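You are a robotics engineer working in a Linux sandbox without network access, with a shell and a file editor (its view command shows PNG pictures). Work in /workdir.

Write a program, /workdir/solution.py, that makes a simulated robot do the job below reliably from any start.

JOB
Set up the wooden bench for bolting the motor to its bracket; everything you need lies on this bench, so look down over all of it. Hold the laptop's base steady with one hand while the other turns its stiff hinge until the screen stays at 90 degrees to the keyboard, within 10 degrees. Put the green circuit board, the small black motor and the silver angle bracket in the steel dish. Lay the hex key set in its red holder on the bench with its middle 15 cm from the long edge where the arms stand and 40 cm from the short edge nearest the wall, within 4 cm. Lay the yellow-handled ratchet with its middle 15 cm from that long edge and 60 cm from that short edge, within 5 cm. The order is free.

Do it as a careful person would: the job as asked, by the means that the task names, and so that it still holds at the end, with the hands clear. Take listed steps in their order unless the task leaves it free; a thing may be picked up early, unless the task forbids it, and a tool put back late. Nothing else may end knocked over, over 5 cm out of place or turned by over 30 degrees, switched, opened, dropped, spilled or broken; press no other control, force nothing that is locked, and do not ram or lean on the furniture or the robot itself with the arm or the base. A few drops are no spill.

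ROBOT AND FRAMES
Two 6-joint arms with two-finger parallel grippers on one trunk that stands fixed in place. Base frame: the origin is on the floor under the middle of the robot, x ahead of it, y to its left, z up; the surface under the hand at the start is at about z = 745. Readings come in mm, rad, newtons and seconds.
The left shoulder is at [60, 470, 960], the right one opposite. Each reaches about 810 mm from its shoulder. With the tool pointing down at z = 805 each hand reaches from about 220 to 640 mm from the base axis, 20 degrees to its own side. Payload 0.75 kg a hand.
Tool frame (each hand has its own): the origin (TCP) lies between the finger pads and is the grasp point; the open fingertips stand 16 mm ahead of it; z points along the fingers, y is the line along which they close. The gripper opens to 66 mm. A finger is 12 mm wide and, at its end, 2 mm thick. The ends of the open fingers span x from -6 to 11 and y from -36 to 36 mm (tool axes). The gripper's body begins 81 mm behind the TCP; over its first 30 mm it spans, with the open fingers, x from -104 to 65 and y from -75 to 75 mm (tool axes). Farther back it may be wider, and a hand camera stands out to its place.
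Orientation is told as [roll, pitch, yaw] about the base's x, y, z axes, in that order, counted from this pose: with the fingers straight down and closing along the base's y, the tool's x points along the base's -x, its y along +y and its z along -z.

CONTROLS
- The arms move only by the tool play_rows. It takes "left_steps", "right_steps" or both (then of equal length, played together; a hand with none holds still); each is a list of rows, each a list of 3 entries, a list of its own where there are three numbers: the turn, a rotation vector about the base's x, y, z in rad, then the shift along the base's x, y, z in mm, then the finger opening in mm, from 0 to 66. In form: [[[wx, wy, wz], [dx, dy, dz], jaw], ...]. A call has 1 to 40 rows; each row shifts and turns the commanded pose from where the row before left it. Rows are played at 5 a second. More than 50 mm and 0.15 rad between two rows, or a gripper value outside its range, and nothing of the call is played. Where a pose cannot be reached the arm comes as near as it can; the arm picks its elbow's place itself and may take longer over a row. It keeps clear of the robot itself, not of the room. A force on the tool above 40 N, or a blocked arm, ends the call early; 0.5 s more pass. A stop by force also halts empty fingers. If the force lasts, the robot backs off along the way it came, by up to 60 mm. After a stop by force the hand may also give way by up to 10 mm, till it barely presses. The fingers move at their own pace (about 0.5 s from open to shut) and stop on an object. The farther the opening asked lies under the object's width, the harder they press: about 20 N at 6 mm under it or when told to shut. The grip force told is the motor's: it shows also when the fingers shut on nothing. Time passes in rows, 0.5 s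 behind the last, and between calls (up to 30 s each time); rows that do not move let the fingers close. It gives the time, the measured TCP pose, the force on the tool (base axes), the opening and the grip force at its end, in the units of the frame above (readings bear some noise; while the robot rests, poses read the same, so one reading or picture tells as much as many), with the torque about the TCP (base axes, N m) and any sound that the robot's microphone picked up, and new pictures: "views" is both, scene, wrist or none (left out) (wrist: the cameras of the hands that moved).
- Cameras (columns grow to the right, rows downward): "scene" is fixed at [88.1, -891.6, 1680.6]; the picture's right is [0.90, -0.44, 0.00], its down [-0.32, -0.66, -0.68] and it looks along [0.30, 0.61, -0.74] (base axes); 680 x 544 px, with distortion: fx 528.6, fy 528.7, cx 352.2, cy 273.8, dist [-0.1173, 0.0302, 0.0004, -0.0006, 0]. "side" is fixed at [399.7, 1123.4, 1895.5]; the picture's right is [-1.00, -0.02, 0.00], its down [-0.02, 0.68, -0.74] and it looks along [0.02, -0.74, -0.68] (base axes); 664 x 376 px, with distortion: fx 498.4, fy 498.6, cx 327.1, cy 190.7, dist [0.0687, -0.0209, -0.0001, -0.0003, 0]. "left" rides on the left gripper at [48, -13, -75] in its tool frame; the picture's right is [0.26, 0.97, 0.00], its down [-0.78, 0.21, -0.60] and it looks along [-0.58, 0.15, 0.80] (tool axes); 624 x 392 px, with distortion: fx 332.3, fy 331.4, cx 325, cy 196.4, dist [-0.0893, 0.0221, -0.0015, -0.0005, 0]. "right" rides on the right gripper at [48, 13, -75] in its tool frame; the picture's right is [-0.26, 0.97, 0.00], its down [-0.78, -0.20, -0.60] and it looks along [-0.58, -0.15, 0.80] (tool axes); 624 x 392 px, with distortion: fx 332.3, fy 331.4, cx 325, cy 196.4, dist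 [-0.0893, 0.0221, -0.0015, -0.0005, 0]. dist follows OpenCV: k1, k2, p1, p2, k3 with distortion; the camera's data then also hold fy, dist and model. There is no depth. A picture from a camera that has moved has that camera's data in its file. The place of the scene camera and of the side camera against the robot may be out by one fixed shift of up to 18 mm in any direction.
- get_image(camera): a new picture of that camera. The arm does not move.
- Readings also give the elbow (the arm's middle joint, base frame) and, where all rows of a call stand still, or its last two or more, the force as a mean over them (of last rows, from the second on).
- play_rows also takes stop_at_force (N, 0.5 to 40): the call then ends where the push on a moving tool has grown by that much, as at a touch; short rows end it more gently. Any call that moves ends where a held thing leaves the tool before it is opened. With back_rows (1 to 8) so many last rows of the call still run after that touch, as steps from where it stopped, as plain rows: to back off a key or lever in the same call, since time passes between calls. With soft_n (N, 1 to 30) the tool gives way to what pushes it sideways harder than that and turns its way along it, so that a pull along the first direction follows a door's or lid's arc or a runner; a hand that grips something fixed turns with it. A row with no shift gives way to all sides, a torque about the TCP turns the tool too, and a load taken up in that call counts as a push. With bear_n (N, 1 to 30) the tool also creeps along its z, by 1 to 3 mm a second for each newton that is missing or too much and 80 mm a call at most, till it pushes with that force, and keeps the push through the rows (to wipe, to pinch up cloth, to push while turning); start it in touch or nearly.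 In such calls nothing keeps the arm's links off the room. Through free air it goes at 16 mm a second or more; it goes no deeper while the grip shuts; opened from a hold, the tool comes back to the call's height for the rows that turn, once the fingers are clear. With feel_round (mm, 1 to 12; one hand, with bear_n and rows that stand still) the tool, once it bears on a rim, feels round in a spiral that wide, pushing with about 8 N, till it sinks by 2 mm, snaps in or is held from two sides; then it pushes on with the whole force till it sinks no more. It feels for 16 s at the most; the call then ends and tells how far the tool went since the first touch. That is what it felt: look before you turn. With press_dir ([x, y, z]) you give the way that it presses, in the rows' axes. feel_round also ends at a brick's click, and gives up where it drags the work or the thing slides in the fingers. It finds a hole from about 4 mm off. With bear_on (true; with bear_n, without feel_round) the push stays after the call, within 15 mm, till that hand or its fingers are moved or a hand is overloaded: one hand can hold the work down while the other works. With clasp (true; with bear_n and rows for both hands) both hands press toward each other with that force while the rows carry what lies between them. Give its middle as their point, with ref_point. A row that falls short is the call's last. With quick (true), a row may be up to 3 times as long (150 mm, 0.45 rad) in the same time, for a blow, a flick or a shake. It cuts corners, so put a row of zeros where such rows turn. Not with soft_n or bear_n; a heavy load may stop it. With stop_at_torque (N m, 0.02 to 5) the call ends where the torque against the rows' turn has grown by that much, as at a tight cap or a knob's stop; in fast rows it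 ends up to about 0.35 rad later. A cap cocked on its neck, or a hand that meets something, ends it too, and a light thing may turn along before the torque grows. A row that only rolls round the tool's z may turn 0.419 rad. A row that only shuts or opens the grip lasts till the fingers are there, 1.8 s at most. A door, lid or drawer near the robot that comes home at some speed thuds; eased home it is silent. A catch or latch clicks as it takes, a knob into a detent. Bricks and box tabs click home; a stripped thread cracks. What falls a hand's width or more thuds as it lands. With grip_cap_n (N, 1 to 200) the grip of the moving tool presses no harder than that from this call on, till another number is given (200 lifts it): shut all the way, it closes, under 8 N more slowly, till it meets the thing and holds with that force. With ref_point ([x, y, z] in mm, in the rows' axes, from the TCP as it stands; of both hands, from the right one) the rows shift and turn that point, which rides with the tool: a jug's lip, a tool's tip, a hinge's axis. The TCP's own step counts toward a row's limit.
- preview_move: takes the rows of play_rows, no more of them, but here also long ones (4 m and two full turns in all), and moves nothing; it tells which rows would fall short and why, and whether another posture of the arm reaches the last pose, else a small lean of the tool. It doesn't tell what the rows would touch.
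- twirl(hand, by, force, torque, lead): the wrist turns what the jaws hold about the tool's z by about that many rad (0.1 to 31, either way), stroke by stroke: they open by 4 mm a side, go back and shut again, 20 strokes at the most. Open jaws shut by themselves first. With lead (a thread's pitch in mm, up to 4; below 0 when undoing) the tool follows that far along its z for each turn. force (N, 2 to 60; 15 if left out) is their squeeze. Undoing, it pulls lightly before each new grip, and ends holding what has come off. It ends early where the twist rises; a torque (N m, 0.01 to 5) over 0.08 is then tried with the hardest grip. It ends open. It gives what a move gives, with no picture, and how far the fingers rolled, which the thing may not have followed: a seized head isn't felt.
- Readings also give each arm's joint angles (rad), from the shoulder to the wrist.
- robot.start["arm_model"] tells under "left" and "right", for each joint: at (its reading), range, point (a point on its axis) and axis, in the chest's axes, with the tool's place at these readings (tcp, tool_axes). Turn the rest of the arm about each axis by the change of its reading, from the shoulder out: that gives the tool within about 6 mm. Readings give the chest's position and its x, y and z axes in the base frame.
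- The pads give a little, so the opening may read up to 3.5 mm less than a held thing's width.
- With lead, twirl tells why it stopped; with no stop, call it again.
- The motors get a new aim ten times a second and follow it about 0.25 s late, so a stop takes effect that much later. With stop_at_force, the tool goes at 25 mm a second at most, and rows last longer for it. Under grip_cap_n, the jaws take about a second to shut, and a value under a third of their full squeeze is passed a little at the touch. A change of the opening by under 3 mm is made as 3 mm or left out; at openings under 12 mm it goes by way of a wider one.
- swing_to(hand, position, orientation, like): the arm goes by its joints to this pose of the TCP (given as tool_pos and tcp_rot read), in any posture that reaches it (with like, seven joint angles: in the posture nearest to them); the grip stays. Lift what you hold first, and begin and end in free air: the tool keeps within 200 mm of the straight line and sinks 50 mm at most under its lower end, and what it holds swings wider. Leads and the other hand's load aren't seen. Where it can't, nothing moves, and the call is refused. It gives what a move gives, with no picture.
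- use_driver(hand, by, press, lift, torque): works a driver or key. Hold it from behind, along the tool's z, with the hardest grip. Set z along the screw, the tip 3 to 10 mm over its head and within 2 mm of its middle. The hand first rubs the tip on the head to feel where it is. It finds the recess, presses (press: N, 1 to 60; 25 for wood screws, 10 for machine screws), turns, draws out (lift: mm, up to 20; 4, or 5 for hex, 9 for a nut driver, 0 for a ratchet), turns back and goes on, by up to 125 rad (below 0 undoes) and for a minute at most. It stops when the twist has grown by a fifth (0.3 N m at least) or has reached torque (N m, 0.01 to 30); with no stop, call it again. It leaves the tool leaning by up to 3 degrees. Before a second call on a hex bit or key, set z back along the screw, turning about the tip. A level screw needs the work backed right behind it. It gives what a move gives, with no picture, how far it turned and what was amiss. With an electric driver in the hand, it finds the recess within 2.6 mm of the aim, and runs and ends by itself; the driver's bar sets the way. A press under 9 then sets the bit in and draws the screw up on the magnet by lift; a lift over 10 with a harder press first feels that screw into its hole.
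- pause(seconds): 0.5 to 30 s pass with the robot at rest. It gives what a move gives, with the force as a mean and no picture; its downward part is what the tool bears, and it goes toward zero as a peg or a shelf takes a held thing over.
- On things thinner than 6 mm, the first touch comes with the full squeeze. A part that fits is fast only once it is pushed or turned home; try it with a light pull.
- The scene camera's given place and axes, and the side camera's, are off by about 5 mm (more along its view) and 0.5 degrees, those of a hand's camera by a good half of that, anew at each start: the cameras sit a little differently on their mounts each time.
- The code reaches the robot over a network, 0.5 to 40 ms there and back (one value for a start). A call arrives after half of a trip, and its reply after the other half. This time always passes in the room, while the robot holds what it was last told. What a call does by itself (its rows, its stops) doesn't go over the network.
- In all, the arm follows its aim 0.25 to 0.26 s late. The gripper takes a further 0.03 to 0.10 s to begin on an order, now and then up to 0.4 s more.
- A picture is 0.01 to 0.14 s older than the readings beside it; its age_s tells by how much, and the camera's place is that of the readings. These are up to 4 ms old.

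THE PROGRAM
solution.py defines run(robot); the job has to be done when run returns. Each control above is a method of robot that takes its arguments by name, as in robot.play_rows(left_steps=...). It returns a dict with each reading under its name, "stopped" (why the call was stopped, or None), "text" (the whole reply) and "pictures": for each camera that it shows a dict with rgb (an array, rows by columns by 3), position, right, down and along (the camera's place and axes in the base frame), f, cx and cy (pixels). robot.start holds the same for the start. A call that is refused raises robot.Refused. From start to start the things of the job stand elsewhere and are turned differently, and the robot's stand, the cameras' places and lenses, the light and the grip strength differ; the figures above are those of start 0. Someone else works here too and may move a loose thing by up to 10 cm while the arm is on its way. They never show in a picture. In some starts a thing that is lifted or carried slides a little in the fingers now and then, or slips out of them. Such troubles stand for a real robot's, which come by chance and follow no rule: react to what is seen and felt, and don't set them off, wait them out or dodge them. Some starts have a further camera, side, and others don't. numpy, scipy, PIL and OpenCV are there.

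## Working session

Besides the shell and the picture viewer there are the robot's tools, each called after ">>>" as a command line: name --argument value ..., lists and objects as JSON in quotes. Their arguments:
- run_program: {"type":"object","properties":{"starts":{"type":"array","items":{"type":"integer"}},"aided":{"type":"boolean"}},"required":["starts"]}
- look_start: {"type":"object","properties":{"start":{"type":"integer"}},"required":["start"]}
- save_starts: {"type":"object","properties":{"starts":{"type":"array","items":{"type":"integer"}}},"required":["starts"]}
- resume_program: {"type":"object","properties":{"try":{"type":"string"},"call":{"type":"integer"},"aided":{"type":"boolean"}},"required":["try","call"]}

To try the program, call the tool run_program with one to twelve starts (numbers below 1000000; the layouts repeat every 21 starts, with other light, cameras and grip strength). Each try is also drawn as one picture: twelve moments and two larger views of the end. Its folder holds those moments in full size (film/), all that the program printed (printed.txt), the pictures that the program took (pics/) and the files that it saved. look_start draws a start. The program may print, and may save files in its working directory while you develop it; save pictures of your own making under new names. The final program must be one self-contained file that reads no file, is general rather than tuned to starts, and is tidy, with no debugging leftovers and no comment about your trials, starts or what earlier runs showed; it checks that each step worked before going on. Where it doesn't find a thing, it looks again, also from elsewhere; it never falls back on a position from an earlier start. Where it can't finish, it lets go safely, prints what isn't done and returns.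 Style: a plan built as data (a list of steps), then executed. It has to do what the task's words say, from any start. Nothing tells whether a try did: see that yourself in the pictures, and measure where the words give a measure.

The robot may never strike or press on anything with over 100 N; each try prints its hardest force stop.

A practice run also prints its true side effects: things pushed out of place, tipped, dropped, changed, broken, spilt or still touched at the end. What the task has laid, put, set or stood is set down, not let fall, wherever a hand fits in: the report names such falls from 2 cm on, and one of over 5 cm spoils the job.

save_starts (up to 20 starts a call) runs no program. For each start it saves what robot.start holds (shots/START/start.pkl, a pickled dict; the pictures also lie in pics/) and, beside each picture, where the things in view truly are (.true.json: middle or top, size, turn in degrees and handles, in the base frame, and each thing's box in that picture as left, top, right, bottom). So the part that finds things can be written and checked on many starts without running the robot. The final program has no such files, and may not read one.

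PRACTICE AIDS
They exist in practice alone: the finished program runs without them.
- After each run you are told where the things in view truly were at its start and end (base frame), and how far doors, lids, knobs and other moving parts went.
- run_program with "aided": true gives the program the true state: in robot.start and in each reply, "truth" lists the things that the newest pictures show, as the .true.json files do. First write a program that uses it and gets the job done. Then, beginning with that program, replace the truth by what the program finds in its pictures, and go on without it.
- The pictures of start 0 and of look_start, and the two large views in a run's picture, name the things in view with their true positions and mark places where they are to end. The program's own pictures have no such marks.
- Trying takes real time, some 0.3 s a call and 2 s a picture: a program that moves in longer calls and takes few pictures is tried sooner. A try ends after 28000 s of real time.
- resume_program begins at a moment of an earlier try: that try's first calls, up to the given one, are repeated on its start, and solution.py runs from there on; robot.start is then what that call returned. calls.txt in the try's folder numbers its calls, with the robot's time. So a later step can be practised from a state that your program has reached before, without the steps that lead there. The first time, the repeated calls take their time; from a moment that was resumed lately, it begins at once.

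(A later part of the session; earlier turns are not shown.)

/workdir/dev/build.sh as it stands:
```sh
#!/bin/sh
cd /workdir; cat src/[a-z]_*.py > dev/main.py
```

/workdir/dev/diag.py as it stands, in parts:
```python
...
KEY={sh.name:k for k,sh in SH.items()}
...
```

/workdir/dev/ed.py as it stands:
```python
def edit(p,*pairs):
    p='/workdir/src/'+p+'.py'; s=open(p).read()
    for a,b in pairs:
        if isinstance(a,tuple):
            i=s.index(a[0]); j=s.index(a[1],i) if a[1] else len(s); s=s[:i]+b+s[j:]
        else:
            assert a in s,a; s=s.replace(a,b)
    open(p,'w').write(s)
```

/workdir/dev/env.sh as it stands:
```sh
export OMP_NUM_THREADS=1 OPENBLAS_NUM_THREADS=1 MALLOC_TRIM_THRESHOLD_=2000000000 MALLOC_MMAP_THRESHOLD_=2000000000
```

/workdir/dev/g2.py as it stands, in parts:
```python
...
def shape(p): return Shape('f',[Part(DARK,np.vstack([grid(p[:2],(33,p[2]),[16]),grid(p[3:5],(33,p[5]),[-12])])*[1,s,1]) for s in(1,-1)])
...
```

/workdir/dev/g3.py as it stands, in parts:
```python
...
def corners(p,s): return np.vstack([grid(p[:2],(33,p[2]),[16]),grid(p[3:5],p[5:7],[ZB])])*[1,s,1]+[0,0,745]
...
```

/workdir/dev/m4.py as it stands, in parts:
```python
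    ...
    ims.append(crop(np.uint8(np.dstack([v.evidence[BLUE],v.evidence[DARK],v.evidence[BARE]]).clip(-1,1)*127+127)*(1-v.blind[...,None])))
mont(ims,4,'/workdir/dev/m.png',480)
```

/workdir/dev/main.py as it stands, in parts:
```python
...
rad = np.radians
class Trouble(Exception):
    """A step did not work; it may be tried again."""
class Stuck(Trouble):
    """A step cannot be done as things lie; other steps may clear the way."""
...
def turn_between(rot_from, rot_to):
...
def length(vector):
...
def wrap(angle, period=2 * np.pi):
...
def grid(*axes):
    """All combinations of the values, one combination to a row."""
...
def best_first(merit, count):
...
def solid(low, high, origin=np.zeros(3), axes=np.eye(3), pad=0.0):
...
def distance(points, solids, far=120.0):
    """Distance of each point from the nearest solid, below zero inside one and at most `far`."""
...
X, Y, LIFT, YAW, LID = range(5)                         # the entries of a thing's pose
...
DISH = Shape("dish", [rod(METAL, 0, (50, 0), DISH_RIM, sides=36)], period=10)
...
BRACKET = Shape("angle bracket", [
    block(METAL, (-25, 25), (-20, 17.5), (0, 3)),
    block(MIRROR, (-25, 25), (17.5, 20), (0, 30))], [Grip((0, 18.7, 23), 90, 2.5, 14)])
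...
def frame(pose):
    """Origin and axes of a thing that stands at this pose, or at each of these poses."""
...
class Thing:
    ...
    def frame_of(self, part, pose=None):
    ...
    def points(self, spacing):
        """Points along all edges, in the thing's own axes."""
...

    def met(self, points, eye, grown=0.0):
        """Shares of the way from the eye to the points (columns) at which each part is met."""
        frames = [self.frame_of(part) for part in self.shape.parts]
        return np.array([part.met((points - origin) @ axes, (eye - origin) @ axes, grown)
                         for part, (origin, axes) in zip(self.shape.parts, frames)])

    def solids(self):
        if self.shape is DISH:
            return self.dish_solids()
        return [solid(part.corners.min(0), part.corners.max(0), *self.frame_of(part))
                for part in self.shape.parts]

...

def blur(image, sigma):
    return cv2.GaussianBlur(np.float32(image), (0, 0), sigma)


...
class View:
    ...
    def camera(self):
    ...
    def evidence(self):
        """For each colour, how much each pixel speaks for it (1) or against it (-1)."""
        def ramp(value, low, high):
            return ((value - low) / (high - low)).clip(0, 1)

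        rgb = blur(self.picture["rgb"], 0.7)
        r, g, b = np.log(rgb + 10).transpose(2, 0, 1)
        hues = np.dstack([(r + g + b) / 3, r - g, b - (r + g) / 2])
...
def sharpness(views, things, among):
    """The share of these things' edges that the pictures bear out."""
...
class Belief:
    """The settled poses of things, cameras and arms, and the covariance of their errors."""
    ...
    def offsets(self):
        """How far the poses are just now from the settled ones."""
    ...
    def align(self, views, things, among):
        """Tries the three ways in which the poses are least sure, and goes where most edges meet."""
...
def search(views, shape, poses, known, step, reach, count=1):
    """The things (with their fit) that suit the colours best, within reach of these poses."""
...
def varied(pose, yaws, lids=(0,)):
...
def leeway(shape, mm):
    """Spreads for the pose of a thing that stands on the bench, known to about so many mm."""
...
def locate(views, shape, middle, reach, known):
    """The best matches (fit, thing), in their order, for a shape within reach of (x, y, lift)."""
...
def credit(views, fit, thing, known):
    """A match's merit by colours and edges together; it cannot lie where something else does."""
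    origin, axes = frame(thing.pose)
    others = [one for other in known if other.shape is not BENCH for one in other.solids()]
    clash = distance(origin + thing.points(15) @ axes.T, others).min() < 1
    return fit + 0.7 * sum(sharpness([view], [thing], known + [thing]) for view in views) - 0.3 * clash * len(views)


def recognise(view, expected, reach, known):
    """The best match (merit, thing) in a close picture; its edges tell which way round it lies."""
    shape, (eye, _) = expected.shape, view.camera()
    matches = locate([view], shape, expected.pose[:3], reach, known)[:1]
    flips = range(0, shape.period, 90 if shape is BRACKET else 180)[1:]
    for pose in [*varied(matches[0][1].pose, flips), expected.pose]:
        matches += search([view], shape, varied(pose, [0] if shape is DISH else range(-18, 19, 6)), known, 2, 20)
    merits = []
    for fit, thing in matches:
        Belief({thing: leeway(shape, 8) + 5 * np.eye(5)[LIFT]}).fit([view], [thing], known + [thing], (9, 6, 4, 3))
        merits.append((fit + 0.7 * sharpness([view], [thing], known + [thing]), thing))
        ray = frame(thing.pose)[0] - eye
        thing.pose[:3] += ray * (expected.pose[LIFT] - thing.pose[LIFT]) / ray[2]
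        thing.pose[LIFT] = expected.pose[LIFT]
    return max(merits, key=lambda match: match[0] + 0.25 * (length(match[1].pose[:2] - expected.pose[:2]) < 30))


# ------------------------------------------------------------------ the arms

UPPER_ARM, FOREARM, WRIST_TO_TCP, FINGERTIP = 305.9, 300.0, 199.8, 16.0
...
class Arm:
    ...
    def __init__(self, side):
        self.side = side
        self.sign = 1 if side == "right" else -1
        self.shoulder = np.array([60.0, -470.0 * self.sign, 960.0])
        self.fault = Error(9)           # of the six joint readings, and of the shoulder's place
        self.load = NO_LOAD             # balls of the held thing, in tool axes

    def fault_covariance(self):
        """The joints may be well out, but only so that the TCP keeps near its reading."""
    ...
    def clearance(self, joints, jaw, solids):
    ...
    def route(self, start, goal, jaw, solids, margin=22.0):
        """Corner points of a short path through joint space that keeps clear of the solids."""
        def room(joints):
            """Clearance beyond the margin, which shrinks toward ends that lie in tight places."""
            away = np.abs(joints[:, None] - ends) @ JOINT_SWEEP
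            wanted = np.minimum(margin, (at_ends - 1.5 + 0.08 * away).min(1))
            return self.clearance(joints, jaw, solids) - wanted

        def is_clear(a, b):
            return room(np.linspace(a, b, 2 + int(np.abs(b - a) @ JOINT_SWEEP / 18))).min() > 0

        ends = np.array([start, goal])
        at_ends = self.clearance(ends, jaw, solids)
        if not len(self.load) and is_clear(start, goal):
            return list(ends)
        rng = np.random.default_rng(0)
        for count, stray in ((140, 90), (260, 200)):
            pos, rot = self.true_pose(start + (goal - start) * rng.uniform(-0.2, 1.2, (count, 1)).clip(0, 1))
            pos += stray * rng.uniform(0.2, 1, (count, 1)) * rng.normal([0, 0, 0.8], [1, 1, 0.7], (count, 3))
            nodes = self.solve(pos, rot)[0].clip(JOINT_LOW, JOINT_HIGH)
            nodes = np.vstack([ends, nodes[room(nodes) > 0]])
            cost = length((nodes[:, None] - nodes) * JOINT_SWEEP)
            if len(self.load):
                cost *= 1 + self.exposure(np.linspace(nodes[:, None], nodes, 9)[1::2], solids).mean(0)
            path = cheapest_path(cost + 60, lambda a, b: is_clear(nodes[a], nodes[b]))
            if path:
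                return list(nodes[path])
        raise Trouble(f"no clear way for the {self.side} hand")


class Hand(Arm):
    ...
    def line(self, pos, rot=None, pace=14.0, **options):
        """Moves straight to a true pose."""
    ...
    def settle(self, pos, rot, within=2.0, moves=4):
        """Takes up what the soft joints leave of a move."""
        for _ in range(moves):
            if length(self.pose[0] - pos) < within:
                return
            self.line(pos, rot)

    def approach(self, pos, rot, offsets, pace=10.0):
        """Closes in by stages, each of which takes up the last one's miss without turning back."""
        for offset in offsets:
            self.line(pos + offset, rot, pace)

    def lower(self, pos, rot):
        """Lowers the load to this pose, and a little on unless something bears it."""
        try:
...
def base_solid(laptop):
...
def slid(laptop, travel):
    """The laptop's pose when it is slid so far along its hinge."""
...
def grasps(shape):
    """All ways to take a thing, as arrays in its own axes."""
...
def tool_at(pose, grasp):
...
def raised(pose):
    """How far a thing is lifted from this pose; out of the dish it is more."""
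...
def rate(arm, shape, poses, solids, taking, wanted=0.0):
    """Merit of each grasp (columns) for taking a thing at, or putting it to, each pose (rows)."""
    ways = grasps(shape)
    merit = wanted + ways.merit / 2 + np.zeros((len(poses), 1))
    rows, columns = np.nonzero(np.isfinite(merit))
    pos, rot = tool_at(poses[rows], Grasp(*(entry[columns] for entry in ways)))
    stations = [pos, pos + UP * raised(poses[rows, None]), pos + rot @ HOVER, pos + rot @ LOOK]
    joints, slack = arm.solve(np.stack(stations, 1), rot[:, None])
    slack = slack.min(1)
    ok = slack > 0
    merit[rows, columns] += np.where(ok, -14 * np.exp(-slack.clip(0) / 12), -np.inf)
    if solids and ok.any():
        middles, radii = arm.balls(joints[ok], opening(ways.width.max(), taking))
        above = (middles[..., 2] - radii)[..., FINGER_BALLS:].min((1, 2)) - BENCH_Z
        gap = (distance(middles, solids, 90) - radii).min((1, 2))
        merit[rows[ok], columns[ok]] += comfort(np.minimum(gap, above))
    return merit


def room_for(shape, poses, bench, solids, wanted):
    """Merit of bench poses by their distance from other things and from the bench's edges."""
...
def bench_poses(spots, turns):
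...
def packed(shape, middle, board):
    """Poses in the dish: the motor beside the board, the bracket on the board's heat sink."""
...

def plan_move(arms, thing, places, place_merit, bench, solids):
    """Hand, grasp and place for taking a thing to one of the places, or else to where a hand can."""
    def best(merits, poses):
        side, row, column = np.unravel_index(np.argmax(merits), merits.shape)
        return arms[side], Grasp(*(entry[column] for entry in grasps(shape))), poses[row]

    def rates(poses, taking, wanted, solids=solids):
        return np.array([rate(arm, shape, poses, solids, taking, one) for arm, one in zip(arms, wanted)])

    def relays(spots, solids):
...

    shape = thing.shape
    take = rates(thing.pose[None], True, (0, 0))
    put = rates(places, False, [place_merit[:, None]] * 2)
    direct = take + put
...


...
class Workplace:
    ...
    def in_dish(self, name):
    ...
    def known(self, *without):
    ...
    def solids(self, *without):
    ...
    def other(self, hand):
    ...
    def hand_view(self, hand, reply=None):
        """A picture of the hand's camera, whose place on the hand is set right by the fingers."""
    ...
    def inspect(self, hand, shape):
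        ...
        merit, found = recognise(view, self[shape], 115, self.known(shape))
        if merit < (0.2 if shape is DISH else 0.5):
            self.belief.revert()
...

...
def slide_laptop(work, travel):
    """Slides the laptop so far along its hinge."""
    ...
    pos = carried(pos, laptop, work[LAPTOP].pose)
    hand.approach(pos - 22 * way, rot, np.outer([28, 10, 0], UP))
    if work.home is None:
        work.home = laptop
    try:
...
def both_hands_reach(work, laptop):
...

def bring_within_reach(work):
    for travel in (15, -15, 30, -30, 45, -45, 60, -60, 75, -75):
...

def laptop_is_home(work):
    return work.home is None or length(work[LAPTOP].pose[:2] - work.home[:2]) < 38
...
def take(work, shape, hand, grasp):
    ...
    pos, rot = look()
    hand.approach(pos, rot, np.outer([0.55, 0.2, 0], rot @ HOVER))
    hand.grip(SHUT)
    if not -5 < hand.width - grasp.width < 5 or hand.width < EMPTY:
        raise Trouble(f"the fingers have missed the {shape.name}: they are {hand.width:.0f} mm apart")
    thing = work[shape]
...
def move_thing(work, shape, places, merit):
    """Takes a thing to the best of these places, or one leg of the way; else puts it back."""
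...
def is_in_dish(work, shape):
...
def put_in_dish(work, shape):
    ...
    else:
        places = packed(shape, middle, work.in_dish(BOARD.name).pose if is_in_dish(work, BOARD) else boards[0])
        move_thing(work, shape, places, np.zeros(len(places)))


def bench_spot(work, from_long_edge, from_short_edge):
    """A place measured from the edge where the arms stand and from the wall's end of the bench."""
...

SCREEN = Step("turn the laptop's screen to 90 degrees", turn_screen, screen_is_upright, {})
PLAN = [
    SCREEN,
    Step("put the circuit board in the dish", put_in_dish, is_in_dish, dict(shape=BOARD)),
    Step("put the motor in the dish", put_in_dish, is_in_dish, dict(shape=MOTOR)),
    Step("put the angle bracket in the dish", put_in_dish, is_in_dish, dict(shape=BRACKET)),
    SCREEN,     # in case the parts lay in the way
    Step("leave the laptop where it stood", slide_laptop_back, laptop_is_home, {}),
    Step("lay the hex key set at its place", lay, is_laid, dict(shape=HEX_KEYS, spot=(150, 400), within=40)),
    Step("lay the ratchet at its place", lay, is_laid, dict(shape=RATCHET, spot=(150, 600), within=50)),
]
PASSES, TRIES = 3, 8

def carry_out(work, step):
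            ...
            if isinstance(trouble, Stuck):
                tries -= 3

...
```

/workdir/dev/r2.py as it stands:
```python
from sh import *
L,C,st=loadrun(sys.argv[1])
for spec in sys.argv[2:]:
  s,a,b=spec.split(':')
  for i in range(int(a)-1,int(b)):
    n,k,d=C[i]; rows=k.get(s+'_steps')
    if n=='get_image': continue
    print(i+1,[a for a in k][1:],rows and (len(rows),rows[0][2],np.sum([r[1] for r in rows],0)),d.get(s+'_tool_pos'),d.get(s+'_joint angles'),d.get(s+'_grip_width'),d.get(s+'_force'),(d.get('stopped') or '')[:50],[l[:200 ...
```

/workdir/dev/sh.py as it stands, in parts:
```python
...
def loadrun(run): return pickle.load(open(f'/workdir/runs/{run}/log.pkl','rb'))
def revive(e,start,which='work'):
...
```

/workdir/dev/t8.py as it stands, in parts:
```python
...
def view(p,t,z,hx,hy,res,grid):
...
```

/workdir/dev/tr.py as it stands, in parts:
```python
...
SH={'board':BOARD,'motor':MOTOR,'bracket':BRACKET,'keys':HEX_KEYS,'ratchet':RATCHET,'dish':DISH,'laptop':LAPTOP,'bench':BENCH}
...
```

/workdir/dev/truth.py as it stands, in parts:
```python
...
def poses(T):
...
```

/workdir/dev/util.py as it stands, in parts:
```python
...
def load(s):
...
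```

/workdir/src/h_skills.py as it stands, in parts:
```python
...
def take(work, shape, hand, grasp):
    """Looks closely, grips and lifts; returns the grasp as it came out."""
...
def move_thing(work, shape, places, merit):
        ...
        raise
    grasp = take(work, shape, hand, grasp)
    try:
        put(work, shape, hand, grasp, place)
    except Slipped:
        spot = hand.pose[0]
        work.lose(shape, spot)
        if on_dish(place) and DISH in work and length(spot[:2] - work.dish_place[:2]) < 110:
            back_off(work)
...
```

```bash
cd /workdir && . dev/env.sh && cd dev && python r2.py 020_start17 right:138:143 right:158:167 right:195:204 right:228:235 right:250:258 | cut -c1-330; grep -h "STOP" ../runs/01[678]*/log.txt ../runs/020*/log.txt | grep -c force; grep "STOP.*force" ../runs/01[678]*/log.txt ../runs/020*/log.txt | cut -c1-90
```

```text
138 [] (6, 52.0, array([ 13.3,  -0.3, -16.1])) [596.9, -131.4, 785.4] [0.668, 0.934, 0.0, 1.121, -0.564, 0.674, 1.826] 52.0 [-18.9, -14.1, 4.9]  []
139 [] (5, 52.0, array([  8.2,  -2.3, -10.2])) [604.9, -132.8, 776.5] [0.658, 0.974, 0.0, 1.07, -0.55, 0.682, 1.799] 52.0 [-19.5, -15.4, 5.6]  []
140 [] (4, 52.0, array([ 6.7,  2.3, -6.3])) [611.0, -129.5, 771.3] [0.653, 1.004, 0.0, 1.031, -0.543, 0.677, 1.785] 52.0 [-20.2, -13.0, 9.6]  []
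141 [] (3, 0.0, array([0., 0., 0.])) [613.9, -129.3, 772.6] [0.651, 1.007, 0.0, 1.021, -0.541, 0.674, 1.791] 21.1 [4.4, 3.3, 6.7]  []
142 [] (8, 0.0, array([ 2.8,  1.8, 62. ])) [612.1, -131.8, 802.3] [0.649, 0.953, 0.0, 1.012, -0.487, 0.75, 1.719] 0.0 [-0.4, -0.8, 1.1] stopped in row 8 (right hand): the held thing left []
143 [] (3, 12.0, array([0., 0., 0.])) [612.0, -132.1, 802.3] [0.649, 0.953, 0.0, 1.012, -0.489, 0.752, 1.719] 12.1 [-6.9, -6.0, 0.7]  []
158 [] (6, 52.0, array([ 13.5,  -1.7, -16.1])) [598.3, -127.3, 785.1] [0.663, 1.014, 0.0, 0.918, -0.41, 0.885, 1.496] 52.0 [-16.0, -12.3, 5.5]  []
159 [] (5, 52.0, array([  5. ,  -2.2, -12.4])) [603.2, -129.3, 772.1] [0.658, 1.059, 0.0, 0.867, -0.408, 0.901, 1.482] 52.0 [-23.3, -17.7, 5.5]  []
160 [] (4, 52.0, array([ 7. ,  2. , -5.8])) [608.9, -127.7, 767.0] [0.654, 1.089, 0.0, 0.831, -0.41, 0.895, 1.48] 52.0 [-20.3, -14.9, 7.4]  []
161 [] (3, 0.0, array([0., 0., 0.])) [609.9, -127.3, 767.2] [0.653, 1.091, 0.0, 0.826, -0.41, 0.894, 1.485] 22.6 [-26.4, -19.2, 8.0]  []
162 [] (8, 0.0, array([ 2.6,  1.9, 62.1])) [607.0, -130.0, 790.0] [0.653, 1.058, 0.0, 0.805, -0.384, 0.976, 1.438] 22.4 [7.3, 5.7, -12.2]  []
163 [] (5, 0.0, array([ 1. ,  0.8, 13.2])) [608.0, -129.0, 796.5] [0.653, 1.044, 0.0, 0.815, -0.384, 0.967, 1.443] 22.4 [-9.8, -8.9, -0.7] stopped in row 4 (right hand): the force on the to []
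164 ['bear_n', 'press_dir'] (15, 0.0, array([0., 0., 0.])) [608.8, -127.7, 767.0] [0.654, 1.094, 0.0, 0.815, -0.403, 0.913, 1.477] 22.4 [-17.7, -12.2, 11.4]  []
165 ['bear_n', 'press_dir'] (15, 0.0, array([0., 0., 0.])) [609.2, -127.6, 767.0] [0.654, 1.096, 0.0, 0.813, -0.403, 0.911, 1.478] 22.4 [-2.5, -0.5, 9.0]  []
166 [] (3, 34.4, array([0., 0., 0.])) [609.1, -127.8, 765.1] [0.653, 1.1, 0.0, 0.813, -0.405, 0.908, 1.471] 34.5 [-4.5, -0.8, 5.5]  []
167 [] (7, 34.4, array([-20.2,   3.3,  39.5])) [586.3, -128.2, 774.7] [0.679, 1.021, 0.0, 0.93, -0.415, 0.92, 1.501] 34.5 [23.1, 18.3, -10.4]  []
195 [] (6, 52.0, array([ 13.3,  -8. , -15.5])) [593.3, -125.3, 778.4] [0.749, 1.103, 0.0, 0.826, -0.695, 1.035, 1.564] 51.5 [6.3, 6.9, 3.2]  []
196 [] (5, 52.0, array([  3.9,  -4.8, -12.2])) [595.4, -130.0, 764.6] [0.738, 1.145, 0.0, 0.782, -0.681, 1.052, 1.557] 51.5 [-19.6, -17.9, 5.7]  []
197 [] (5, 52.0, array([ 9. ,  1.9, -3. ])) [605.3, -128.1, 761.5] [0.731, 1.173, 0.0, 0.74, -0.691, 1.031, 1.538] 51.5 [5.3, 7.1, 3.2]  []
198 [] (3, 0.0, array([0., 0., 0.])) [605.9, -128.6, 761.7] [0.73, 1.176, 0.0, 0.737, -0.693, 1.037, 1.536] 22.4 [-21.4, -21.1, 5.8]  []
199 [] (7, 0.0, array([-1.3, -0.7, 54.6])) [598.6, -134.9, 781.4] [0.73, 1.126, 0.0, 0.757, -0.663, 1.1, 1.489] 22.3 [14.5, 12.2, -13.0]  []
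200 [] (6, 0.0, array([11.4, 10. , 27.7])) [603.1, -129.4, 795.4] [0.73, 1.103, 0.0, 0.761, -0.663, 1.08, 1.482] 22.3 [-10.7, -11.1, 1.3] stopped in row 4 (right hand): the force on the to []
201 ['bear_n', 'press_dir'] (15, 0.0, array([0., 0., 0.])) [601.3, -128.8, 762.2] [0.733, 1.162, 0.0, 0.754, -0.679, 1.04, 1.525] 22.3 [-14.6, -11.2, 9.7]  []
202 ['bear_n', 'press_dir'] (15, 0.0, array([0., 0., 0.])) [601.8, -128.7, 762.1] [0.733, 1.164, 0.0, 0.752, -0.682, 1.04, 1.527] 22.3 [-22.0, -17.3, 9.7]  []
203 [] (3, 34.3, array([0., 0., 0.])) [602.4, -129.4, 758.9] [0.731, 1.169, 0.0, 0.75, -0.682, 1.035, 1.527] 34.2 [-13.4, -10.7, 6.5]  []
204 [] (7, 34.3, array([-23.6,  10.2,  35.9])) [576.3, -124.4, 768.2] [0.77, 1.093, 0.0, 0.878, -0.7, 1.045, 1.574] 34.2 [20.7, 19.8, -10.3]  []
228 [] (6, 52.0, array([ 16.6,  -6.7, -17.8])) [587.2, -127.0, 774.0] [0.75, 1.072, 0.0, 0.906, -0.714, 0.983, 1.574] 52.0 [-19.0, -17.9, 5.8]  []
229 [] (5, 52.0, array([ 5.8, -3.9, -9.7])) [594.0, -129.2, 766.0] [0.74, 1.11, 0.0, 0.855, -0.709, 0.993, 1.559] 52.0 [-18.3, -17.5, 4.6]  []
230 [] (5, 52.0, array([ 6.3,  0.3, -7.1])) [599.2, -129.5, 758.9] [0.735, 1.136, 0.0, 0.827, -0.712, 0.983, 1.559] 52.0 [-16.2, -13.6, 7.5]  []
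231 [] (3, 0.0, array([0., 0., 0.])) [600.3, -128.8, 759.0] [0.733, 1.138, 0.0, 0.822, -0.709, 0.981, 1.557] 22.4 [-8.6, -6.3, 6.8]  []
232 [] (7, 0.0, array([-0.7, -1.2, 55.2])) [594.8, -134.9, 777.9] [0.733, 1.089, 0.0, 0.848, -0.682, 1.033, 1.506] 22.3 [14.0, 12.2, -12.9]  []
233 [] (6, 0.0, array([11. , 11.5, 30.5])) [605.4, -124.0, 804.5] [0.731, 1.068, 0.0, 0.805, -0.672, 1.026, 1.492] 22.3 [-2.1, -1.3, -11.6]  []
234 [] (21, 0.0, array([-103.2,  102.6,  -17.5])) [583.1, -108.7, 863.8] [0.686, 0.958, 0.0, 0.731, -0.286, 1.171, 0.768] 0.0 [-18.1, -14.7, -2.6] stopped in row 7 (right hand): the held thing left []
235 [] (3, 12.0, array([0., 0., 0.])) [584.0, -108.2, 866.1] [0.688, 0.958, 0.0, 0.724, -0.29, 1.176, 0.77] 12.1 [1.6, 1.1, 1.9]  []
250 [] (6, 52.0, array([ 12. ,  -0.8, -19. ])) [546.8, -113.1, 779.8] [0.74, 0.927, 0.0, 1.098, -0.438, 0.871, 1.264] 52.0 [-17.8, -15.9, 5.3]  []
251 [] (5, 52.0, array([  3. ,  -2.7, -12. ])) [550.9, -114.5, 769.2] [0.733, 0.963, 0.0, 1.061, -0.429, 0.881, 1.26] 52.0 [-19.6, -17.2, 5.1]  []
252 [] (4, 52.0, array([ 6.3,  0.6, -6.6])) [555.6, -114.3, 762.1] [0.728, 0.984, 0.0, 1.045, -0.436, 0.866, 1.257] 52.0 [-18.1, -15.8, 6.2]  []
253 [] (3, 0.0, array([0., 0., 0.])) [556.3, -113.8, 762.3] [0.73, 0.986, 0.0, 1.044, -0.442, 0.864, 1.26] 22.3 [-12.9, -12.2, 6.3]  []
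254 [] (8, 0.0, array([ 1.9,  2.7, 60.8])) [552.7, -117.3, 786.7] [0.726, 0.946, 0.0, 1.026, -0.403, 0.951, 1.21] 22.3 [-1.7, -1.7, -11.8]  []
255 [] (5, 0.0, array([-2. ,  5. , 11.6])) [553.7, -111.6, 802.8] [0.733, 0.906, 0.0, 1.056, -0.417, 0.918, 1.22] 22.3 [23.5, 21.6, -8.5]  []
256 [] (18, 0.0, array([-49. ,  99.3,  -3.8])) [510.0, -10.6, 824.4] [0.658, 1.065, 0.0, 0.7, 0.511, 1.14, -0.983] 22.3 [-27.6, -21.5, 0.2]  []
257 [] (7, 0.0, array([  0.4,  -1.6, -14.2])) [508.0, -15.6, 786.8] [0.668, 1.045, 0.0, 0.862, 0.504, 0.962, -1.049] 22.3 [28.8, 18.6, -8.4]  []
258 [] (5, 0.0, array([ -0.8,   4.4, -18.4])) [507.9, -8.8, 791.4] [0.675, 1.045, 0.0, 0.852, 0.51, 0.951, -1.056] 22.3 [-22.8, -20.5, 3.3]  []
6
../runs/017_start6/log.txt:[184 485s]    STOP stopped in row 6 (left hand): the force on t
../runs/018_start13/log.txt:[183 424s]    STOP stopped in row 5 (right hand): the force on
../runs/020_start17/log.txt:[163 586s]    STOP stopped in row 4 (right hand): the force on
../runs/020_start17/log.txt:[200 692s]    STOP stopped in row 4 (right hand): the force on
../runs/020_start38/log.txt:[134 448s]    STOP stopped in row 7 (left hand): the force on 
../runs/020_start38/log.txt:[135 451s]    STOP stopped in row 7 (left hand): the force on 
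```

```bash
cd /workdir && . dev/env.sh && cd dev && cat > j3.py <<'E'
"""candidates of recognise: fit, sharpness, error; for the logged inspects"""
from sh import *
import os
def cands(view, expected, reach, known):
    shape, (eye, _) = expected.shape, view.camera()
    matches = locate([view], shape, expected.pose[:3], reach, known)[:2]
    flips = range(0, shape.period, 90 if shape is BRACKET else 180)[1:]
    for pose in [*varied(matches[0][1].pose, flips), expected.pose]:
        matches += search([view], shape, varied(pose, [0] if shape is DISH else range(-18, 19, 6)), known, 2, 20)
    out=[]
    for fit, thing in matches:
        Belief({thing: leeway(shape, 8) + 5 * np.eye(5)[LIFT]}).fit([view], [thing], known + [thing], (9, 6, 4, 3))
        out.append((fit,sharpness([view], [thing], known + [thing]),thing.pose.copy()))
    return out
R=[]
runs=[r for r in sorted(os.listdir('../runs')) if os.path.exists(f'../runs/{r}/log.pkl')][int(sys.argv[1])::2]
for run in runs:
    try: L,C,st=loadrun(run)
    except Exception as e: continue
    for e in L:
        if e['call']!='inspect': continue
        w,(h,shape)=revive(e,st)
        if not hasattr(w,'blanks'): w.blanks=[]
        v=w.hand_view(h); w.belief.align([v],w.known(),w.known())
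        k=diag.KEY[shape.name]
        R.append(dict(run=run,n=e['n'],k=k,load=len(h.load)>0,exp=w[shape].pose.copy(),true=e['truth'][k],c=cands(v,w[shape],115,w.known(shape))))
    pickle.dump(R,open(f'j3_{sys.argv[1]}.pkl','wb')); del L,C
E
(python j3.py 0 > j3_0.txt 2>&1 &) ; (python j3.py 1 > j3_1.txt 2>&1 &); sleep 120; cat j3_?.txt; ls -la j3_*
```

```text
-rw-r--r-- 1 agent agent 49651 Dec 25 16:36 j3_0.pkl
-rw-r--r-- 1 agent agent     0 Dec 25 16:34 j3_0.txt
-rw-r--r-- 1 agent agent 58441 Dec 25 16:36 j3_1.pkl
-rw-r--r-- 1 agent agent     0 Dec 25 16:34 j3_1.txt
```

```bash
cd /workdir && cat > /tmp/e1.py <<'E'
import sys; sys.path.insert(0,'/workdir/dev')
from ed import edit
edit('d_arm',
('''        at_ends = self.clearance(ends, jaw, solids)
''','''        at_ends = self.clearance(ends, jaw, solids)
        if at_ends[1] < -8:
            raise Trouble(f"something is where the {self.side} hand is to go")
'''),
('''                return
            self.line(pos, rot)
''','''                return
            with suppress(Stopped):     # at full stretch the joints' friction can pass for a touch
                self.line(pos, rot)
'''),
('''            self.line(pos + offset, rot, pace)
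''','''            self.line(pos + offset, rot, pace)
        if length(self.pose[0] - pos - offsets[-1]) > 15:
            raise Trouble(f"the {self.side} hand does not get to its place")
'''))
edit('b_shapes',
('''        return [solid(part.corners.min(0), part.corners.max(0), *self.frame_of(part))
''','''        pad = 5 if self.shape is PLATFORM else 0
        return [solid(part.corners.min(0), part.corners.max(0), *self.frame_of(part), pad)
'''))
edit('f_moves',
('''    stations = [pos, pos + UP * raised(poses[rows, None]), pos + rot @ HOVER, pos + rot @ LOOK]
''','''    stations = [pos + UP * raised(poses[rows, None])] + [pos + rot @ way for way in (0 * HOVER, HOVER / 2, HOVER, LOOK)]
'''),
('''def plan_move(arms, thing, places, place_merit, bench, solids):''','''def mistrust(arm, thing):
    """For each grasp of the thing, how much it is like those that have failed this arm."""
    pos, rot = tool_at(thing.pose, grasps(thing.shape))
    return sum(15 * np.exp(-(length(pos - where) / 40) ** 2 - (length(turn_between(rot, how)) / 0.3) ** 2)
               for where, how in arm.failures)


def plan_move(arms, thing, places, place_merit, bench, solids):'''),
('''    take = rates(thing.pose[None], True, (0, 0))''','''    take = rates(thing.pose[None], True, [-mistrust(arm, thing) for arm in arms])'''))
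edit('d_arm',
('''        self.load = NO_LOAD             # balls of the held thing, in tool axes
''','''        self.load = NO_LOAD             # balls of the held thing, in tool axes
        self.failures = []              # tool poses at which taking a thing has not worked
'''))
edit('h_skills',
('''    grasp = take(work, shape, hand, grasp)
    try:
''','''    try:
        grasp = take(work, shape, hand, grasp)
    except Trouble:
        hand.failures.append(tool_at(planned, grasp))
        raise
    try:
'''))
E
python /tmp/e1.py; cat > dev/j4.py <<'E'
"""end misses of approach calls (grasp vs. planned), from the logs"""
import re,glob,numpy as np
v=[]
for f in glob.glob('/workdir/runs/*/log.txt'):
    for l in open(f):
        m=re.search(r'took w \S+ off \[(.*)\]',l)
        if m: v.append((np.linalg.norm([float(x) for x in m[1].split()]).round(1),f[14:-8],l.strip()))
for x in sorted(v)[-8:]: print(x)
print(len(v),np.percentile([x[0] for x in v],[50,90,99]))
E
python dev/j4.py; grep -n "thing.pose" src/h_skills.py
```

```text
(np.float64(5.7), '018_start13', '[178 414s]  took w 22.3 off [ 4.3  1.8 -3.3]')
(np.float64(5.7), '018_start19', '[49 174s]  took w 28.8 off [1.3 4.3 3.5]')
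(np.float64(5.8), '016_start1', '[170 398s]  took w 22.3 off [-2.2  3.6 -4. ]')
(np.float64(5.8), '018_start25', '[79 222s]  took w 33.5 off [ 3.6 -4.   2.2]')
(np.float64(5.8), '020_start38', '[73 226s]  took w 29.0 off [ 2.9 -4.8  1.4]')
(np.float64(5.9), '016_start1', '[79 211s]  took w 34.6 off [-0.  -1.9 -5.6]')
(np.float64(7.2), '017_start8', '[69 190s]  took w 33.6 off [4.1 5.7 1.4]')
(np.float64(8.9), '016_start2', '[186 416s]  took w 1.8 off [6.2 0.5 6.4]')
167 [2.6   5.04  6.342]
132:    (pos, rot), (origin, axes) = hand.pose, frame(thing.pose)
137:    hand.settle(pos + UP * raised(thing.pose), rot, 12)
182:        work.lose(shape, thing.pose)
202:            put(work, shape, hand, grasp, thing.pose)
```

```bash
cd /workdir && cat > /tmp/e2.py <<'E'
import sys; sys.path.insert(0,'/workdir/dev')
from ed import edit
edit('d_arm',
('''        if length(self.pose[0] - pos - offsets[-1]) > 15:
            raise Trouble(f"the {self.side} hand does not get to its place")
''',''))
edit('h_skills',
('''    hand.approach(pos, rot, np.outer([0.55, 0.2, 0], rot @ HOVER))
''','''    hand.approach(pos, rot, np.outer([0.55, 0.2, 0], rot @ HOVER))
    if length(hand.pose[0] - pos) > 12:
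        raise Trouble(f"the {hand.side} hand does not get to the {shape.name}")
'''),
('''    try:
        grasp = take(work, shape, hand, grasp)
    except Trouble:
        hand.failures.append(tool_at(planned, grasp))
        raise
''','''    hand.failures.append(tool_at(thing.pose, grasp))
    grasp = take(work, shape, hand, grasp)
    hand.failures.pop()
'''),
('''    hand.approach(pos - 22 * way, rot, np.outer([28, 10, 0], UP))
''','''    hand.approach(pos - 22 * way, rot, np.outer([28, 10, 0], UP))
    hand.settle(pos - 22 * way, rot, 5)
'''),
(('def bring_within_reach(work):','def laptop_is_home'),'''def put_aside(work, shape, lane):
    """Moves a thing to a free place near by, out of this lane."""
    here = work[shape].pose[:2]
    places = bench_poses(here + grid(*[np.arange(-200, 201, 25)] * 2), 8)
    merit = room_for(shape, places, work[BENCH], work.solids(shape, BENCH) + lane, 70)
    merit -= 0.06 * length(places[:, :2] - here) + 0.03 * np.abs(places[:, 0] - 330)
    chosen = best_first(merit, 120)
    move_thing(work, shape, places[chosen], merit[chosen])


def bring_within_reach(work):
    """Slides the laptop to where both hands reach it, or first takes a thing out of its way."""
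    laptop = work[LAPTOP].pose
    for travel in (15, -15, 30, -30, 45, -45, 60, -60, 75, -75):
        if both_hands_reach(work, slid(laptop, travel)):
            travel += np.copysign(8, travel)
            lane = [base_solid(slid(laptop, travel))]
            for shape in LOOSE:
                if shape.grips and shape.name in work.things and work[shape].gap_to(lane) < 16:
                    return put_aside(work, shape, lane)
            return slide_laptop(work, travel)
    raise Stuck("no way to reach the laptop with both hands")


'''),
(('''    else:
        places = packed(shape, middle, work.in_dish(BOARD''','def bench_spot'),'''    elif is_in_dish(work, BOARD):
        places = packed(shape, middle, work.in_dish(BOARD.name).pose)
        move_thing(work, shape, places, np.zeros(len(places)))
    else:
        raise Stuck("the circuit board has to go in first")


'''))
edit('b_shapes',
('''    def met(self, points, eye, grown=0.0):''','''    def gap_to(self, solids):
        origin, axes = frame(self.pose)
        return distance(origin + self.points(15) @ axes.T, solids).min()

    def met(self, points, eye, grown=0.0):'''))
edit('c_view',
('''    origin, axes = frame(thing.pose)
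    others = [one for other in known if other.shape is not BENCH for one in other.solids()]
    clash = distance(origin + thing.points(15) @ axes.T, others).min() < 1
''','''    clash = thing.gap_to([one for other in known if other.shape is not BENCH for one in other.solids()]) < 1
'''))
edit('i_plan',
(('SCREEN = Step','    Step("lay the hex'),'''PLAN = [
    Step("turn the laptop's screen to 90 degrees", turn_screen, screen_is_upright, {}),
    Step("leave the laptop where it stood", slide_laptop_back, laptop_is_home, {}),
    Step("put the circuit board in the dish", put_in_dish, is_in_dish, dict(shape=BOARD)),
    Step("put the motor in the dish", put_in_dish, is_in_dish, dict(shape=MOTOR)),
    Step("put the angle bracket in the dish", put_in_dish, is_in_dish, dict(shape=BRACKET)),
'''),
('PASSES, TRIES = 3, 8','PASSES, TRIES = 3, 12'),('tries -= 3','tries -= 5'))
E
python /tmp/e2.py; sleep 400; ls -la dev/j3_*; pgrep -f j3.py
```

```text
-rw-r--r-- 1 agent agent 176291 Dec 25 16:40 dev/j3_0.pkl
-rw-r--r-- 1 agent agent      0 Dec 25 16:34 dev/j3_0.txt
-rw-r--r-- 1 agent agent 142390 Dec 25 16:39 dev/j3_1.pkl
-rw-r--r-- 1 agent agent      0 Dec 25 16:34 dev/j3_1.txt
```

```bash
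cd /workdir && . dev/env.sh && cd dev && cat > j5.py <<'E'
from diag import *
R=sum((pickle.load(open(f'j3_{i}.pkl','rb')) for i in (0,1)),[])
print(len(R))
for k in ('board','motor','bracket','keys','ratchet','dish'):
    good=[];bad=[]
    for r in R:
        if r['k']!=k: continue
        per=rad(SH[k].period)
        def ok(p): return length(p[:2]-r['true'][:2])<20 and (k=='dish' or abs(wrap(p[3]-r['true'][3],per))<.3)
        g=[(f,s) for f,s,p in r['c'] if ok(p)]; b=[(f,s) for f,s,p in r['c'] if length(p[:2]-r['true'][:2])>45]
        if g: good.append((*max(g,key=lambda x:x[0]+.7*x[1]),r['run'][2:],r['n']))
        else: print('  none',r['run'],r['n'],r['exp'][:2],r['true'][:2])
        if b: bad.append((*max(b,key=lambda x:x[0]+.7*x[1]),r['run'][2:],r['n']))
    G=np.array([g[:2] for g in good]); 
    print(k,len(good),'fit',np.percentile(G[:,0],[0,5,50]).round(2).tolist(),'sharp',np.percentile(G[:,1],[0,5,50]).round(2).tolist())
    print('   worst',[(round(f,2),round(s,2),a,n) for f,s,a,n in sorted([(float(f),float(s),a,n) for f,s,a,n in good],key=lambda x:x[0]+.7*x[1])[:5]])
    print('   false',len(bad),[(round(f,2),round(s,2),a,n) for f,s,a,n in sorted([(float(f),float(s),a,n) for f,s,a,n in bad],key=lambda x:-x[0]-.7*x[1])[:7]])
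E
python j5.py
```

```text
604
board 80 fit [0.46, 0.72, 0.86] sharp [0.68, 0.7, 0.81]
   worst [(0.5, 0.7, '7_start8', 36), (0.46, 0.76, '8_start78', 51), (0.63, 0.73, '7_start8', 34), (0.69, 0.75, '7_start7', 30), (0.74, 0.74, '7_start7', 32)]
   false 0 []
motor 110 fit [0.24, 0.62, 0.8] sharp [0.32, 0.41, 0.63]
   worst [(0.24, 0.39, '7_start11', 72), (0.51, 0.53, '0_start38', 230), (0.38, 0.74, '6_start2', 102), (0.6, 0.46, '0_start38', 232), (0.52, 0.59, '8_start66', 126)]
   false 3 [(-0.55, 0.15, '6_start2', 102), (-0.73, 0.0, '7_start11', 72), (-0.73, 0.0, '8_start20', 71)]
  none 016_start1 93 [500.2 -97.7] [263. -99.]
  none 017_start6 70 [460.4   6.8] [358.  11.]
  none 017_start7 104 [ 225.  -596.9] [ 393. -179.]
bracket 85 fit [0.25, 0.63, 0.81] sharp [0.44, 0.47, 0.74]
   worst [(0.25, 0.45, '8_start13', 92), (0.5, 0.5, '8_start66', 166), (0.52, 0.58, '7_start0', 101), (0.65, 0.57, '7_start0', 103), (0.63, 0.61, '8_start66', 168)]
   false 6 [(0.3, 0.31, '6_start1', 105), (0.41, 0.08, '8_start25', 94), (0.0, 0.62, '7_start6', 70), (0.09, 0.15, '7_start7', 104), (0.0, 0.11, '6_start1', 93), (-0.67, 0.0, '8_start13', 92)]
keys 90 fit [0.51, 0.6, 0.74] sharp [0.36, 0.5, 0.63]
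   worst [(0.61, 0.36, '8_start25', 132), (0.51, 0.61, '8_start78', 133), (0.59, 0.5, '8_start78', 135), (0.61, 0.48, '8_start25', 130), (0.6, 0.5, '8_start79', 265)]
   false 0 []
ratchet 93 fit [0.11, 0.2, 0.53] sharp [0.31, 0.43, 0.54]
   worst [(0.11, 0.51, '0_start17', 179), (0.12, 0.51, '0_start17', 215), (0.13, 0.53, '0_start17', 192), (0.21, 0.45, '8_start79', 335), (0.14, 0.59, '0_start17', 194)]
   false 49 [(0.32, 0.56, '7_start9', 211), (0.34, 0.48, '8_start47', 126), (0.29, 0.51, '0_start27', 114), (0.33, 0.38, '8_start25', 149), (0.34, 0.36, '8_start18', 120), (0.38, 0.29, '7_start10', 158), (0.4, 0.23, '8_start78', 151)]
  none 017_start8 52 [432.1 201.5] [429. 198.]
  none 020_start17 62 [342.8 390.6] [343. 388.]
  none 020_start38 133 [333.9 392.1] [338. 390.]
dish 140 fit [0.05, 0.13, 0.35] sharp [0.31, 0.46, 0.8]
   worst [(0.16, 0.37, '8_start19', 51), (0.23, 0.31, '7_start12', 43), (0.1, 0.52, '8_start79', 234), (0.09, 0.55, '8_start18', 91), (0.22, 0.46, '7_start10', 38)]
   false 9 [(0.11, 0.58, '7_start10', 127), (0.33, 0.13, '0_start38', 133), (0.27, 0.07, '0_start17', 62), (0.27, 0.05, '8_start93', 81), (0.21, 0.11, '8_start79', 234), (0.17, 0.11, '0_start38', 261), (0.11, 0.17, '7_start8', 52)]
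```

```bash
cd /workdir && cat dev/sv.py dev/b7.py; ls dev/surveys | wc -l; ls dev/surveys | head -80 | tr '\n' ' '; cat > /tmp/e3.py <<'E'
import sys; sys.path.insert(0,'/workdir/dev')
from ed import edit
edit('c_view',
(('def recognise(',None),'''def recognise(view, expected, reach, known):
    """The best match (merit, thing) in a close picture; in doubt, one where the thing was expected."""
    shape, (eye, _) = expected.shape, view.camera()
    matches = locate([view], shape, expected.pose[:3], reach, known)[:1]
    flips = range(0, shape.period, 90 if shape is BRACKET else 180)[1:]
    for pose in [*varied(matches[0][1].pose, flips), expected.pose]:
        matches += search([view], shape, varied(pose, [0] if shape is DISH else range(-18, 19, 6)), known, 2, 20)
    matches += search([view], shape, [expected.pose], known, 2, 0)
    merits = []
    for fit, thing in matches:
        Belief({thing: leeway(shape, 8) + 5 * np.eye(5)[LIFT]}).fit([view], [thing], known + [thing], (9, 6, 4, 3))
        edges = sharpness([view], [thing], known + [thing])
        merit = min(fit + 0.7 * edges, (fit + 0.7 * edges) * ramp(edges, 0.15, 0.3))
        ray = frame(thing.pose)[0] - eye
        thing.pose[:3] += ray * (expected.pose[LIFT] - thing.pose[LIFT]) / ray[2]
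        thing.pose[LIFT] = expected.pose[LIFT]
        merits.append((merit + 0.3 * ramp(-length(thing.pose[:2] - expected.pose[:2]), -60, -5), thing))
    return max(merits, key=itemgetter(0))
'''),
('''        def ramp(value, low, high):
            return ((value - low) / (high - low)).clip(0, 1)

''',''),
('''def blur(image, sigma):''','''def ramp(value, low, high):
    return ((value - low) / (high - low)).clip(0, 1)


def blur(image, sigma):'''))
edit('g_world',("(0.2 if shape is DISH else 0.5)","(0.15 if shape is DISH else 0.55)"))
E
python /tmp/e3.py; sh dev/build.sh
```

```text
from diag import *
def mk(d):
    v=View(d['picture'],Error(6)); v.blind=d['blind']; v.camera=lambda c=d['camera']:c; v.fixed=d['fixed']; return v
def survey(p):
    d=pickle.load(open(p if '/' in p else f'/workdir/dev/surveys/{p}.pkl','rb'))
    d['views']=[mk(v) for v in d['views']]; d['truth']={k:Thing(SH.get(k,PLATFORM),p) for k,p in d['truth'].items()}
    d['known']={n:Thing(byname(n),p) for n,p in d['known'].items()}
    return d
ALL=sorted(glob.glob('/workdir/dev/surveys/*.pkl'))
"""find_loose on the surveys"""
from sv import *
for p in ALL[int(sys.argv[1])::int(sys.argv[2])]:
    d=survey(p); T=d['truth']; off=(d['known']['laptop'].pose-T['laptop'].pose)*[1,1,0,0,0]
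    S['T']={k:Thing(t.shape,t.pose+off) for k,t in T.items()}
    w=Workplace.__new__(Workplace); w.things={n:d['known'][n] for n in('platform','bench','laptop')}; w.contents={n:Thing(byname(n)) for n in d['contents']}; w.lost={}; w.belief=Belief({})
    sh=w.missing(LOOSE); w.find_loose(d['views'],sh,CONVINCING[0])
    print(p.split('start')[1][:-4],*[x for x in [err(w[s]) if s in w else s.name+':none' for s in sh] if '!!' in x or 'none' in x],flush=True)
139
016_start1_1.pkl 016_start1_2.pkl 016_start2_1.pkl 016_start2_2.pkl 017_start0_1.pkl 017_start0_2.pkl 017_start10_1.pkl 017_start10_2.pkl 017_start11_1.pkl 017_start11_2.pkl 017_start12_1.pkl 017_start6_1.pkl 017_start6_2.pkl 017_start7_1.pkl 017_start7_2.pkl 017_start8_1.pkl 017_start8_2.pkl 017_start9_1.pkl 017_start9_2.pkl shot_start000.pkl shot_start001.pkl shot_start002.pkl shot_start003.pkl shot_start004.pkl shot_start005.pkl shot_start006.pkl shot_start007.pkl shot_start008.pkl shot_start009.pkl shot_start010.pkl shot_start011.pkl shot_start012.pkl shot_start013.pkl shot_start014.pkl shot_start015.pkl shot_start016.pkl shot_start017.pkl shot_start018.pkl shot_start019.pkl shot_start020.pkl shot_start021.pkl shot_start022.pkl shot_start023.pkl shot_start024.pkl shot_start025.pkl shot_start026.pkl shot_start027.pkl shot_start028.pkl shot_start029.pkl shot_start030.pkl shot_start031.pkl shot_start032.pkl shot_start033.pkl shot_start034.pkl shot_start035.pkl shot_start036.pkl shot_start037.pkl shot_start038.pkl shot_start039.pkl shot_start040.pkl shot_start041.pkl shot_start042.pkl shot_start043.pkl shot_start044.pkl shot_start045.pkl shot_start046.pkl shot_start047.pkl shot_start048.pkl shot_start049.pkl shot_start050.pkl shot_start051.pkl shot_start052.pkl shot_start053.pkl shot_start054.pkl shot_start055.pkl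 shot_start056.pkl shot_start057.pkl shot_start058.pkl shot_start059.pkl shot_start060.pkl 
```

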